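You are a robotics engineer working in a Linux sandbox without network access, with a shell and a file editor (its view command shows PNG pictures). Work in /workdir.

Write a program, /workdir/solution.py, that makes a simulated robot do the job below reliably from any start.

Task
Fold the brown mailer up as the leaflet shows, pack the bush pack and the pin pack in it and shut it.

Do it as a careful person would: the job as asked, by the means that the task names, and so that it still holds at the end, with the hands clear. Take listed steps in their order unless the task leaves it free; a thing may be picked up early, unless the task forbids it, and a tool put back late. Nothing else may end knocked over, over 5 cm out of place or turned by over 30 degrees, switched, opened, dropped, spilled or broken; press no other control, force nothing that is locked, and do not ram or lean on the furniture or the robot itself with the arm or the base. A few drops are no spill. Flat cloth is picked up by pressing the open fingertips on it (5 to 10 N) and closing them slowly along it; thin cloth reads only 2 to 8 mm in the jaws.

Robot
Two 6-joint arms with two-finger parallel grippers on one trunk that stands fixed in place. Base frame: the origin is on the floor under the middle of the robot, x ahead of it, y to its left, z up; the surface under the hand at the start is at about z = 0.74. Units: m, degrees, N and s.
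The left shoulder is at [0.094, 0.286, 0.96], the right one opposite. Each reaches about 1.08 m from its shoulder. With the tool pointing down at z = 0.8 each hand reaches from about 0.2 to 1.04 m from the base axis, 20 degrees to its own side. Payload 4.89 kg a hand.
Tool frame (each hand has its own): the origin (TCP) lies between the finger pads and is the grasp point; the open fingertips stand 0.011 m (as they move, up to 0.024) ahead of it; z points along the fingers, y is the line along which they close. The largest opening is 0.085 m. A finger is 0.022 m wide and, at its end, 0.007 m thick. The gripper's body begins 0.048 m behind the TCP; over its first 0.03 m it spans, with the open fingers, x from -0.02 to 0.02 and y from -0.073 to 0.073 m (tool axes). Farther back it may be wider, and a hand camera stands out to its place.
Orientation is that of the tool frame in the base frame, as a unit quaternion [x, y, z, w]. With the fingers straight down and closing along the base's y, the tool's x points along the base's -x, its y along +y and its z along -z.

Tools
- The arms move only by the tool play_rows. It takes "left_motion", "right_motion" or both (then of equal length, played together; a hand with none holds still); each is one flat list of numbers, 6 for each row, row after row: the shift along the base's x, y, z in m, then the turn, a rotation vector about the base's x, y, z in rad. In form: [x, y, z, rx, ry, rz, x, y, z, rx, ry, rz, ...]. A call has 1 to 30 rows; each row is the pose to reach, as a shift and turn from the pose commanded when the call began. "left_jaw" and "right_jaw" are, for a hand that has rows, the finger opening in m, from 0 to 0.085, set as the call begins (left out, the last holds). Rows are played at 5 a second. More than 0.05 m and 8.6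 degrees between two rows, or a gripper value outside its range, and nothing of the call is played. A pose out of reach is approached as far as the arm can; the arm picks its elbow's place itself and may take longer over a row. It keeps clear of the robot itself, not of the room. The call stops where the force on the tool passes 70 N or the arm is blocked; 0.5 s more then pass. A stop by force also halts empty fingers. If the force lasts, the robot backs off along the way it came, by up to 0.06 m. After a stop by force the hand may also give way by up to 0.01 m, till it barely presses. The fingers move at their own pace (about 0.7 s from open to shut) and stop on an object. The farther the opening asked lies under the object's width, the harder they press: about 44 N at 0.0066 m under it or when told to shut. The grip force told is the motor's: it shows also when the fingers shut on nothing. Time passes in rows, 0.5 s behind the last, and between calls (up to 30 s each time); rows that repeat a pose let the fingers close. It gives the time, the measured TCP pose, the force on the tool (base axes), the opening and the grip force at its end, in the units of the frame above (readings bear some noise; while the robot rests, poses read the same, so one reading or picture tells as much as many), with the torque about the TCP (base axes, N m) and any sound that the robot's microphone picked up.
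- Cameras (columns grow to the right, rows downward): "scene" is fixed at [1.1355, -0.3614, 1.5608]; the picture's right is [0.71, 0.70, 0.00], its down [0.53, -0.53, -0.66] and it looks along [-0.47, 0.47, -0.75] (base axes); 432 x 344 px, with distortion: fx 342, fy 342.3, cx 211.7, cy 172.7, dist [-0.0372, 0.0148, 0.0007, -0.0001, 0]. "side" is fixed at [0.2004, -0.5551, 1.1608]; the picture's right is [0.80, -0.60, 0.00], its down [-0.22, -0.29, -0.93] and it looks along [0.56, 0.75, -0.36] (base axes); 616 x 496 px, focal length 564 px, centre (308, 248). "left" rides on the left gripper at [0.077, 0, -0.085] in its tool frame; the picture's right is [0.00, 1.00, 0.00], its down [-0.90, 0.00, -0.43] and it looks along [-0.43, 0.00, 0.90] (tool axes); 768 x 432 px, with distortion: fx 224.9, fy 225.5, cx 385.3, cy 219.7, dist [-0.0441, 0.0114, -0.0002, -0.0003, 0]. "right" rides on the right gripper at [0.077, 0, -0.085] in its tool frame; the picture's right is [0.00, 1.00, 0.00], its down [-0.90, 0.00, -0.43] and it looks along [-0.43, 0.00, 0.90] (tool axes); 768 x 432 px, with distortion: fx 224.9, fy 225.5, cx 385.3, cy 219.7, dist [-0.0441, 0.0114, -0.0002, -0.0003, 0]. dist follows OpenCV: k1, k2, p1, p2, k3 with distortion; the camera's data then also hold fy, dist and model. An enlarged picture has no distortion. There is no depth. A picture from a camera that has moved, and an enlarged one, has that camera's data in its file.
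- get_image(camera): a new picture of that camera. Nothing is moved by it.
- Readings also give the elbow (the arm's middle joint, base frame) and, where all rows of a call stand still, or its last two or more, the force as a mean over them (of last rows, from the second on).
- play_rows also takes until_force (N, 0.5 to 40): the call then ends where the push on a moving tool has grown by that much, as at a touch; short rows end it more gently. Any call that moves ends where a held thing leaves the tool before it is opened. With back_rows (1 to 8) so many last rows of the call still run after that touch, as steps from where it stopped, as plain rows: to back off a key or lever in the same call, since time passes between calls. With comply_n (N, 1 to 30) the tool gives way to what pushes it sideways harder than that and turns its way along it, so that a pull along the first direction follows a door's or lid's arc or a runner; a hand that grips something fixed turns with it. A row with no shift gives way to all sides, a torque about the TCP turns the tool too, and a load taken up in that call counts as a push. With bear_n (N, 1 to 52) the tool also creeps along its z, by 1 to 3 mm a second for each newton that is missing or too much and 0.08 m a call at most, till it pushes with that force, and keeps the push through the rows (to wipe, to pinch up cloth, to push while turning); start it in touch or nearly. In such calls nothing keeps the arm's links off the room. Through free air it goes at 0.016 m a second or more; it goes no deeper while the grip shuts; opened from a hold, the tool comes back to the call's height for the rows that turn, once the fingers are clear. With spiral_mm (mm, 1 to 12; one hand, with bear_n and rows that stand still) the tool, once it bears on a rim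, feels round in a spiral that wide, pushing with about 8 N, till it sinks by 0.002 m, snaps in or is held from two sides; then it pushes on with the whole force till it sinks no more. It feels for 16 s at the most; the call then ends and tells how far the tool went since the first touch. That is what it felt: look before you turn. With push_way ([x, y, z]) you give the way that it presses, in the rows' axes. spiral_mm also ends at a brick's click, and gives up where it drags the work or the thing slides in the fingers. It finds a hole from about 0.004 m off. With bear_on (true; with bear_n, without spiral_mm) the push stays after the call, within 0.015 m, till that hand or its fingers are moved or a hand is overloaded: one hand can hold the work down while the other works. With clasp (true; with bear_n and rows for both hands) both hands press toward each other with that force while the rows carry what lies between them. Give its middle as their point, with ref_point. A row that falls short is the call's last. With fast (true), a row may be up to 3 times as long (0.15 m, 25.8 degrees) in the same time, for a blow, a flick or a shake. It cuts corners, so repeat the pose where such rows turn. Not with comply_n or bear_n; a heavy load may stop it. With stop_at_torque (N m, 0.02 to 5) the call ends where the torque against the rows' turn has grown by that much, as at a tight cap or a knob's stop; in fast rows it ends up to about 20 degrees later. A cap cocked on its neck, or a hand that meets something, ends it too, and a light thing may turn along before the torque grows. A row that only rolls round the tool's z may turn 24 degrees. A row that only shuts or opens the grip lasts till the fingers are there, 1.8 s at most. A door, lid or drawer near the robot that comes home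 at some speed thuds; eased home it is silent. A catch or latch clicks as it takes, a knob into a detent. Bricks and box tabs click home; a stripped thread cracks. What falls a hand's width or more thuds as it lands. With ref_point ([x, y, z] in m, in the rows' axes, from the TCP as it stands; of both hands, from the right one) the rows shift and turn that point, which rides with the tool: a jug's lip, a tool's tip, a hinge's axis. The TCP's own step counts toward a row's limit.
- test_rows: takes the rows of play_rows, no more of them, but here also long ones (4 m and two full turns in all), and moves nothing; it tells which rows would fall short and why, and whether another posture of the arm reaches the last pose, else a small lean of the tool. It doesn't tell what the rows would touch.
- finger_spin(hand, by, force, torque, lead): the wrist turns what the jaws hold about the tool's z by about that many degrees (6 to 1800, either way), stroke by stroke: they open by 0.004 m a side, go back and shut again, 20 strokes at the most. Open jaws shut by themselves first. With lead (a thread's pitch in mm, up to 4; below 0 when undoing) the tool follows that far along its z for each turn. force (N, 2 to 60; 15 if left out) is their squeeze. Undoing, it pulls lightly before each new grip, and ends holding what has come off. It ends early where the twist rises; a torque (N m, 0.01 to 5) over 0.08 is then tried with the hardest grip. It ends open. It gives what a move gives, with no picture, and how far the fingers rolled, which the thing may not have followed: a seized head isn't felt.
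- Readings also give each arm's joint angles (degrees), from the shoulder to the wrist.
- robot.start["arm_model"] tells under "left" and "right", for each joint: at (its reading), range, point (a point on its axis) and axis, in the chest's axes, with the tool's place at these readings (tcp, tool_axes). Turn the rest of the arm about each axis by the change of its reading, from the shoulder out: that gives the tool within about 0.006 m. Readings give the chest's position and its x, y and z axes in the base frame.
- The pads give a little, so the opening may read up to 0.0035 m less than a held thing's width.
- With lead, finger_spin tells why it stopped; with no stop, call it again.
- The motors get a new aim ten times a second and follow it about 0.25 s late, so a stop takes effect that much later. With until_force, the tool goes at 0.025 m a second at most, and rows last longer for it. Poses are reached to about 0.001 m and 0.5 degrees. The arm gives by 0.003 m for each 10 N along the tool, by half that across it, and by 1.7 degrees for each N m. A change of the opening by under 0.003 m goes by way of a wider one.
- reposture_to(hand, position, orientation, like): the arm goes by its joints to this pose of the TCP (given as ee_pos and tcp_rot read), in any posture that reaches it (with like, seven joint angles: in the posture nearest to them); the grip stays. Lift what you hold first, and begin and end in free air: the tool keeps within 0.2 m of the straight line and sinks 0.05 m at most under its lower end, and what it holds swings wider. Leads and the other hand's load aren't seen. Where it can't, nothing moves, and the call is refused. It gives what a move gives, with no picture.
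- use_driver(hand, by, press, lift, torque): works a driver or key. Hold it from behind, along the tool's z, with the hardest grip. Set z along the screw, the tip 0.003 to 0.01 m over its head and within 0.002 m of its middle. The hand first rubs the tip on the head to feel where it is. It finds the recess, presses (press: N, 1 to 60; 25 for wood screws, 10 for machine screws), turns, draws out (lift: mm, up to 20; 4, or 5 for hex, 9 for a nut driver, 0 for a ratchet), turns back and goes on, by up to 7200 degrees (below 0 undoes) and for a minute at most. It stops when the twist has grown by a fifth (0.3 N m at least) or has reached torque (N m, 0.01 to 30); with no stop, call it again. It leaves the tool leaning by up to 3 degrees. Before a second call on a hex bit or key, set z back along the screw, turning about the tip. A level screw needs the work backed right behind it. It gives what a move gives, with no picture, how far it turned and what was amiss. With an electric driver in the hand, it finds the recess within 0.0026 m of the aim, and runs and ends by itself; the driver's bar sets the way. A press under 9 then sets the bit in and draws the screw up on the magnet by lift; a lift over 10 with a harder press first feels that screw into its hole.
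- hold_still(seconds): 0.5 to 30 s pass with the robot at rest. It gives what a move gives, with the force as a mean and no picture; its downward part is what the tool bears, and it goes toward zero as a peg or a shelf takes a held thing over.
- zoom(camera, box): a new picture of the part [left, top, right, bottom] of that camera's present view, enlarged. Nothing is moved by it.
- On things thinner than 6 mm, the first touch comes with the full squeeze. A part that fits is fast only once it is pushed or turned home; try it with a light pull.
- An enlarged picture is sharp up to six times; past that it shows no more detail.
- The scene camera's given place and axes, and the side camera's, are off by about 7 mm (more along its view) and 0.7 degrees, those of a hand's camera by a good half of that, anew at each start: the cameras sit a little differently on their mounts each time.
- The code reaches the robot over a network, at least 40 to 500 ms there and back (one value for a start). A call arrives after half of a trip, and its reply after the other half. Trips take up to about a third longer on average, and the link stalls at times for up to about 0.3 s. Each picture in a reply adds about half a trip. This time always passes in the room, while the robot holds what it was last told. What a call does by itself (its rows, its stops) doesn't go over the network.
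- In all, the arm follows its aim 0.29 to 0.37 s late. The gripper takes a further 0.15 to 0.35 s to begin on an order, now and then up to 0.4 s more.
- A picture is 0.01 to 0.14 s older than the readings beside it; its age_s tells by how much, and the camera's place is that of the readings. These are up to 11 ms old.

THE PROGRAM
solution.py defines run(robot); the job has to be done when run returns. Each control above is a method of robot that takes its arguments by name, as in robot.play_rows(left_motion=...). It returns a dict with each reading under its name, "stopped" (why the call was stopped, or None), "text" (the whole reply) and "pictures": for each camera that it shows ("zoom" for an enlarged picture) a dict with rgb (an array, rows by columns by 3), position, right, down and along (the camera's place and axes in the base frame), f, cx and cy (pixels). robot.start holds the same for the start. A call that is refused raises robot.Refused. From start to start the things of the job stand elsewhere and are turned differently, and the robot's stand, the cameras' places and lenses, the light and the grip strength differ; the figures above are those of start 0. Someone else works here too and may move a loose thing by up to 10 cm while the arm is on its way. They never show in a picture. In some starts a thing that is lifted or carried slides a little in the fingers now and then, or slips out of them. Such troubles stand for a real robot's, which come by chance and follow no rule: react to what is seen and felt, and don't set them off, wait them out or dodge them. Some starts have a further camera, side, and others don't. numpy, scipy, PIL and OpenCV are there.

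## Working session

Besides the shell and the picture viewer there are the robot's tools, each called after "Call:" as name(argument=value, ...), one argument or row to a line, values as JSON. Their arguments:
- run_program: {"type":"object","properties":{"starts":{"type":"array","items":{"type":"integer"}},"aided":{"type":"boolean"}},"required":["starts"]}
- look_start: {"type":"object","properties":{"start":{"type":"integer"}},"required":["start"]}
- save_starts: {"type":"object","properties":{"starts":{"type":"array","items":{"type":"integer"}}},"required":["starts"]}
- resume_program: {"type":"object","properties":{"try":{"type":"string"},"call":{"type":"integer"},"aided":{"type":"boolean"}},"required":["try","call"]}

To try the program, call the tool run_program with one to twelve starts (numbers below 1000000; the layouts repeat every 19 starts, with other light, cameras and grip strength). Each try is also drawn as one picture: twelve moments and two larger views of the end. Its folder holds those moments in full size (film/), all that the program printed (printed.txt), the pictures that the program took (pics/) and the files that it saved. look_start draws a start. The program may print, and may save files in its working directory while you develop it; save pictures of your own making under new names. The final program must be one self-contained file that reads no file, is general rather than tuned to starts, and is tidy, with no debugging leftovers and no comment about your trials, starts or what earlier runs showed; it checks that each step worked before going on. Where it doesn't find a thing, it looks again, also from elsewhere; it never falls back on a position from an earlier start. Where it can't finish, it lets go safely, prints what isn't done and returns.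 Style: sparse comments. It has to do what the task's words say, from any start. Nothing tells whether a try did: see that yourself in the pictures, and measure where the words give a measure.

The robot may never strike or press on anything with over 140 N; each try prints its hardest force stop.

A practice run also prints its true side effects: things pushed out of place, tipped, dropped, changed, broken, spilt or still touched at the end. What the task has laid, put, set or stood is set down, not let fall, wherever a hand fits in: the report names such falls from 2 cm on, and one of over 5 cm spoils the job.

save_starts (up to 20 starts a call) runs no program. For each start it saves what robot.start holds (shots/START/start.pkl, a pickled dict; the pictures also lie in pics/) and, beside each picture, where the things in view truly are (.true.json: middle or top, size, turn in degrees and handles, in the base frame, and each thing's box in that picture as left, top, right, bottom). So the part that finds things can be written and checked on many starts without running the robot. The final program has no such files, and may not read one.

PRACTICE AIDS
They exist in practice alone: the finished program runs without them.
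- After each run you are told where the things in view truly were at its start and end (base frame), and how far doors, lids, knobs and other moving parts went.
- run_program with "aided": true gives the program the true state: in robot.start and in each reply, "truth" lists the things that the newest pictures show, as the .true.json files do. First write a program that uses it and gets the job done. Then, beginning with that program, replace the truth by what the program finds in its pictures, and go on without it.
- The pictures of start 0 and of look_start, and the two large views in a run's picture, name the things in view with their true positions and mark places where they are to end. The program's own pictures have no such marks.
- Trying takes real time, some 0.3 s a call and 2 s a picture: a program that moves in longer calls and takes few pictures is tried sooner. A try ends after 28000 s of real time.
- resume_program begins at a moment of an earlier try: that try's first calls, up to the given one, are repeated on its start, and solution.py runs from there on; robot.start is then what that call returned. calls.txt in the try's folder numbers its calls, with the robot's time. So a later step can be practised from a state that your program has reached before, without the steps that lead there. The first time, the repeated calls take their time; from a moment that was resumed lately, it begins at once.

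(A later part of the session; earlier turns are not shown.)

```bash
cd /workdir; cat src/b_see.py
```

```text
# ---------------------------------------------------------------- the mailer

def both_halves(half):
    return half + [(-x, y) for x, y in half[::-1]]


def cut_panels():
    """For each panel: its parent, a point on its crease, the way it leaves the crease, and its outline."""
    notch = [(10.5 * cs(a)[0], -109.4 + 10.5 * cs(a)[1]) for a in (80, 55, 25, 0)]
    corner = [(52.5 + 20 * cs(a)[0], 240.5 + 20 * cs(a)[1]) for a in (0, 30, 60, 90)]
    panels = {
        'floor': (None, (0, 0), Y, both_halves([(88.3, -51.5), (88.3, 51.5)])),
        'front wall': ('floor', (0, -51.5), -Y, both_halves(notch + [(85, -109.4), (85, -51.5)])),
        'back wall': ('floor', (0, 51.5), Y, both_halves([(85, 51.5), (85, 109.6)])),
        'lid': ('back wall', (0, 109.6), Y, both_halves([(77, 109.6), (77, 209)])),
        'flap': ('lid', (0, 209), Y, both_halves([(72.5, 209)] + corner))}
    ear = [(85, 55), (128, 55), (132, 59), (132, 92), (108, 106), (85, 107)]
    wing = [(77, 111), (87, 113), (100, 122), (112, 135), (125.5, 153), (125.5, 184), (77, 200)]
    inner = [(153.2, 48.3), (209.2, 45.5), (209.2, 9), (212.3, 9)]
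    for h in HANDS:
        for name, parent, outline in (
                ('front ear', 'front wall', [(x, -y) for x, y in ear]),
                ('back ear', 'back wall', ear),
                ('wing', 'lid', wing),
                ('outer wall', 'floor', [(88.3, 52.7), (146.4, 52.7), (146.4, -52.7), (88.3, -52.7)]),
                ('ridge', h + ' outer wall', [(146.4, 48.5), (153.2, 48.5), (153.2, -48.5), (146.4, -48.5)]),
                ('inner wall', h + ' ridge', inner + [(x, -y) for x, y in inner[::-1]])):
            outline = [(-SIDE[h] * x, y) for x, y in outline]
            panels[h + ' ' + name] = (parent, outline[0], -SIDE[h] * X, outline)
    return panels


PANELS = cut_panels()
CREASES = list(PANELS)[1:]


def unfold(M, angles):
    """The pose of each panel, and for each the creases (name, point, axis) that move it."""
    poses, chains = {'floor': lift(M, 1.5)}, {'floor': []}
    for name in CREASES:
        parent, at, way, _ = PANELS[name]
        T, p, axis = poses[parent], np.r_[at, 0] / 1000, np.cross(way, Z)
        R = rot(axis, angles[name])
        poses[name] = T @ pose(p - R @ p, R)
        chains[name] = chains[parent] + [(name, point(T, at), T[:3, :3] @ axis)]
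    return poses, chains


def place(T, mm):
    return np.asarray(mm, float) @ T[:3, :np.shape(mm)[-1]].T / 1000 + T[:3, 3]


def rim_of(outline):
    """Points along an outline, each with the outline's direction and outward normal there."""
    corners, rows = np.array(outline, float), []
    sense = np.sign(cv2.contourArea(corners.astype(np.float32), True))
    for a, b in zip(corners, np.roll(corners, -1, 0)):
        count, way = int(np.linalg.norm(b - a) / 5), unit(b - a)
        rows += [[a + (b - a) * (i + 0.5) / count, way, sense * way[::-1] * [1, -1]] for i in range(count)]
    return np.array(rows).transpose(1, 0, 2)


def filling_of(outline, step=22):
    corners = np.array(outline, np.float32)
    xs, ys = [span(a + 3, b - 3, step) for a, b in zip(corners.min(0), corners.max(0))]
    return np.array([(x, y) for x in xs for y in ys if cv2.pointPolygonTest(corners, (x, y), True) > 2])


RIMS = {name: rim_of(panel[3]) for name, panel in PANELS.items()}
FILLINGS = {name: filling_of(panel[3]) for name, panel in PANELS.items()}


# ---------------------------------------------------------------- seeing

class View:
    """A hand camera's picture. mount is that camera's shift (m) and turn (rad) from its given place."""

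    def __init__(self, picture, hand, mount):
        self.picture, self.hand, self.mount = picture, hand, mount
        self.rgb = picture['rgb'].astype(np.float32) + 2
        smooth = cv2.GaussianBlur(self.rgb, (0, 0), 0.7)
        warmth, lit = np.log(smooth[..., 0] / smooth[..., 2]), smooth.mean(2) > 60
        bluest = lit & (warmth < np.percentile(warmth[lit], 4) + 0.15)
        tint = smooth / np.median(smooth[bluest], 0)
        warmth, bright = np.log(tint[..., 0] / tint[..., 2]), tint.mean(2)
        rows, columns = np.indices(bright.shape)
        x, y = abs(columns - picture['cx']) / picture['f'], (rows - picture['cy']) / picture['f']
        past_fingers = (y < 0.12) | (y < 0.64) & (x < 0.3)

        def mask(pixels, darkest):
            return (pixels & (bright > darkest) & past_fingers).astype(np.float32)
        self.yellow = mask(tint[..., 1] > 1.9 * tint[..., 2], 0.3)
        self.glaring_yellow = mask((smooth[..., 1] > 235) & (smooth[..., 2] < 0.82 * smooth[..., 1]), 0.3)
        self.blue = mask(warmth < -0.16, 0.1)
        self.white = mask((warmth > 0.15) & (warmth < 0.62), 0.55) * (1 - self.glaring_yellow)
        self.card = mask(warmth > 0.64, 0.2) * (1 - self.yellow)
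        self.table = mask(abs(warmth) < 0.16, 0.2)
        self.top = mask(abs(warmth) < 0.16, 0.65)
        self.ground = np.maximum(self.table, mask(warmth < 0.6, 0.42))
        self.evidence = self.card - cv2.erode(self.ground, np.ones((5, 5)))

    def camera(self):
        axes = np.column_stack([self.picture[k] for k in ('right', 'down', 'along')])
        return self.picture['position'] + axes @ self.mount[:3], axes @ Rotation.from_rotvec(self.mount[3:]).as_matrix()

    def pixels(self, P):
        position, axes = self.camera()
        c, d = self.picture, (P - position) @ axes
        x, y = [np.clip(d[..., i] / np.maximum(d[..., 2], 1e-3), -3, 3) for i in (0, 1)]
        k1, k2, p1, p2, k3 = c.get('dist', np.zeros(5))
        r = x * x + y * y
        g = 1 + r * (k1 + r * (k2 + r * k3))
        x, y = x * g + 2 * p1 * x * y + p2 * (r + 2 * x * x), y * g + 2 * p2 * x * y + p1 * (r + 2 * y * y)
        return np.stack([c['cx'] + c['f'] * x, c['cy'] + c.get('fy', c['f']) * y], -1) - 0.5

    def silhouette(self, poses):
        mask = np.zeros(self.card.shape, np.uint8)
        for name, T in poses.items():
            for z in (-1.5, 1.5):
                corners = self.pixels(place(T, [(x, y, z) for x, y in PANELS[name][3]]))
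                cv2.fillPoly(mask, [np.round(corners * 8).astype(np.int32)], 1, shift=3)
        return mask.astype(np.float32)

    def overlap(self, poses):
        return float(np.sum(self.silhouette(poses) * self.evidence))

    def outline(self, poses):
        """Points of the panels' rims that stand against the background, with the outward normal in the picture."""
        mask, found = self.silhouette(poses), []
        for name, T in poses.items():
            spots, ways, outward = RIMS[name]
            P = place(T, spots)
            uv = self.pixels(P)
            tangent, out = [self.pixels(place(T, spots + d)) - uv for d in (ways, outward)]
            n = tangent[:, ::-1] * [1, -1] / np.maximum(np.linalg.norm(tangent, axis=1, keepdims=True), 1e-9)
            n *= np.where(np.sum(n * out, 1, keepdims=True) < 0, -1, 1)
            face = np.sign(np.sum(n * (self.pixels(P + T[:3, 2] / 1000) - uv), 1, keepdims=True))
            found.append((np.full(len(P), name), P + face * T[:3, 2] * 0.0015, n))
        names, P, n = map(np.concatenate, zip(*found))
        uv = self.pixels(P)
        clear = (sample(mask, uv + 2.5 * n) + sample(mask, uv + 5 * n) < 0.2) & (sample(mask, uv - 3 * n) > 0.5)
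        return names[clear], P[clear], n[clear]

    def edges(self, uv, n, within):
        """How many pixels along n the nearest step from card to background lies; NaN where there is none."""
        def across(image, offsets):
            return sample(image, uv[:, None] + n[:, None] * offsets[..., None])
        t = np.arange(-within, within + 0.1, 0.5)
        step = np.minimum.reduce([across(self.card, t - 2), across(self.card, t - 3),
                                  across(self.ground, t + 2), across(self.ground, t + 3)]) > 0.6
        offset = t[np.argmax(step * (2 * within - abs(t)), 1)]
        for _ in range(3):
            colours = across(self.rgb, offset[:, None] + np.linspace(-2.5, 2.5, 11))
            ends = colours[:, [0, -1]]
            blends = np.linalg.solve(ends @ ends.transpose(0, 2, 1) + 5 * np.eye(2), ends @ colours.transpose(0, 2, 1))
            offset = offset + 2.75 - 0.5 * np.clip(blends[:, 1], 0, 1).sum(1)
        return np.where(step.any(1), offset, np.nan)


def sample(image, uv):
    rows = np.asarray(uv, np.float32).reshape(len(uv), -1, 2)
    return cv2.remap(image, rows, None, cv2.INTER_LINEAR).reshape(uv.shape[:-1] + image.shape[2:])


def fit(views, M, expected, calibrate=False):
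    """Moves the model till its outline lies on the pictured one; with calibrate, the cameras' mounts too.

    Returns the pose, the angles, and the share of the outline that agrees in the worst view.
    """
    angles, poses = dict(expected), unfold(M, expected)[0]
    slack = [0.1 if calibrate else 1 if poses[k][2, 2] > 0.99 else 5 for k in CREASES]
    mounts, first = {v.hand: v.mount for v in views}, 3 + len(CREASES)
    doubt = np.r_[0.02, 0.02, 0.1, np.radians(slack), np.tile([0.005] * 3 + [0.007] * 3, 2) * (calibrate or 1e-6)]
    for within in (14, 14, 10, 7, 5, 3, 3, 3):
        poses, chains = unfold(M, angles)
        off = np.r_[0, 0, 0, np.radians([angles[k] - expected[k] for k in CREASES]),
                    calibrate * np.ravel([mounts.get(h, np.zeros(6)) for h in HANDS])]
        A, b, shares = np.diag(doubt ** -2), -off / doubt ** 2, []
        for v in views:
            names, P, n = v.outline(poses)
            if len(P) == 0:
                continue
            uv, (position, axes) = v.pixels(P), v.camera()
            slope = np.column_stack([np.sum(n * (v.pixels(P + 1e-4 * e) - uv), 1) * 1e4 for e in np.eye(3)])
            J, column = np.zeros((len(P), len(doubt))), first + 6 * HANDS.index(v.hand)
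            J[:, :3] = np.c_[slope[:, :2], np.cross(P - M[:3, 3], slope)[:, 2]]
            J[:, column:column + 6] = -np.c_[slope @ axes, np.cross(P - position, slope) @ axes]
            for name in set(names):
                on = names == name
                for crease, at, axis in chains[name]:
                    J[on, 3 + CREASES.index(crease)] = np.cross(P[on] - at, slope[on]) @ axis
            miss = v.edges(uv, n, within)
            weight = np.nan_to_num(1 / (1 + (4 * miss / within) ** 2)) / (0.3 * within) ** 2
            A, b = A + J.T @ (J * weight[:, None]), b + J.T @ (weight * np.nan_to_num(miss))
            inner, outer = [sample(v.card + v.ground, uv + k * n) > 0.6 for k in (-3, 3)]
            judged = inner & outer | (abs(miss) < 1.5)
            if judged.sum() > 50:
                shares.append(np.mean(abs(miss[judged]) < 1.5))
        step = np.linalg.solve(A, b)
        M = on_table(*(M[:2, 3] + step[:2]), yaw_of(M) + np.degrees(step[2]))
        angles = {k: angles[k] + a for k, a in zip(CREASES, np.degrees(step[3:first]))}
        for h, mount in mounts.items():
            mount += calibrate * step[first:].reshape(2, 6)[HANDS.index(h)]
    return M, angles, min(shares, default=0)


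def search(views, M, angles, distance, angle):
    """The pose within distance (m) and angle of M at which the model covers most card and least background."""
    poses = unfold(np.eye(4), angles)[0]
    P = 1000 * np.vstack([place(poses[name], spots) for name, spots in FILLINGS.items() if len(spots)])
    for far, step, wide, turn_step in ((distance, 0.02, angle, 10), (0.02, 0.004, 10, 2.5)):
        steps = span(-far, far, step)
        shifts, best = np.array([(x, y, 0) for x in steps for y in steps]), []
        for yaw in yaw_of(M) + span(-wide, wide, turn_step):
            points = place(on_table(*M[:2, 3], yaw), P) + shifts[:, None]
            scores = sum(sample(v.card - v.ground, v.pixels(points)).sum(1) for v in views)
            best.append((scores.max(), *(M[:2, 3] + shifts[scores.argmax(), :2]), yaw))
        M = on_table(*max(best)[1:])
    return M


def read_creases(views, M, before, expected):
    """All angles after a fold. Those of the worked creases are the expected ones unless the pictures say otherwise."""
    def score(angles):
        poses = unfold(M, angles)[0]
        surprise = sum(min(60, 20 * abs(angles[k] - a)) + 0.3 * abs(angles[k] - a) for k, a in expected.items())
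        return sum(v.overlap(poses) for v in views) - surprise
    readings = []
    for angles in ({**before, **expected}, before):
        for crease, a in expected.items():
            angles = max(({**angles, crease: b} for b in [a, *range(-32, max(a, 50), 8)]), key=score)
        readings.append(angles)
    return max(readings, key=score)


def ground_plan(corner, size, z, cell):
    """A grid of points at height z, with rows along the base's y and columns along its x."""
    xs, ys = [a + np.arange(0, length, cell) for a, length in zip(corner, size)]
    return np.stack(np.broadcast_arrays(xs[None], ys[:, None], z), -1)


def table_edge(views):
    """The x that best parts the floor, seen before it, from the table top behind it."""
    grid = ground_plan((0.35, -0.4), (0.55, 0.8), TABLE, 0.002)
    balance = np.cumsum(sum(sample(v.top + v.table - v.ground, v.pixels(grid)).sum(0) for v in views))
    return grid[0, balance.argmin(), 0] if balance.min() < -2000 else None


PACKS = {'pin pack': (92, 44), 'bush pack': (82, 54)}


def find_pack(view, name, around, radius, floor=0):
    """Matches a white label in a coloured rim on the plane of the pack's top. Returns the score and the pose."""
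    cell, half = 0.002, 34
    margin = np.full(2, half * cell) + radius
    grid = ground_plan(around[:2] - margin, 2 * margin, TABLE + (floor + 16) / 1000, cell)
    uv = view.pixels(grid)
    colour, white = sample(view.yellow if name == 'pin pack' else view.blue, uv), sample(view.white, uv)
    beside = sample(np.maximum.reduce([view.table, view.card, view.yellow, view.blue]), uv)
    rim = np.maximum(colour, sample(view.glaring_yellow, uv)) if name == 'pin pack' else colour
    layers = np.maximum(white, 0.7 * colour), np.maximum(rim, 0.4 * white), beside
    y, x = 1000 * cell * (np.indices((2 * half + 1,) * 2) - half)
    best = []
    for yaw in range(-90, 90, 4):
        c, s = cs(yaw)
        out = np.maximum(abs(c * x + s * y) - PACKS[name][0] / 2, abs(c * y - s * x) - PACKS[name][1] / 2)
        score = 1
        for layer, zone in zip(layers, (out < -8, (out > -6) & (out < 0), (out > 1) & (out < 9))):
            score = score * cv2.matchTemplate(layer, (zone / zone.sum()).astype(np.float32), cv2.TM_CCORR)
        row, column = np.unravel_index(score.argmax(), score.shape)
        best.append((score.max(), *grid[row + half, column + half, :2], yaw))
    return max(best)[0], on_table(*max(best)[1:])
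```

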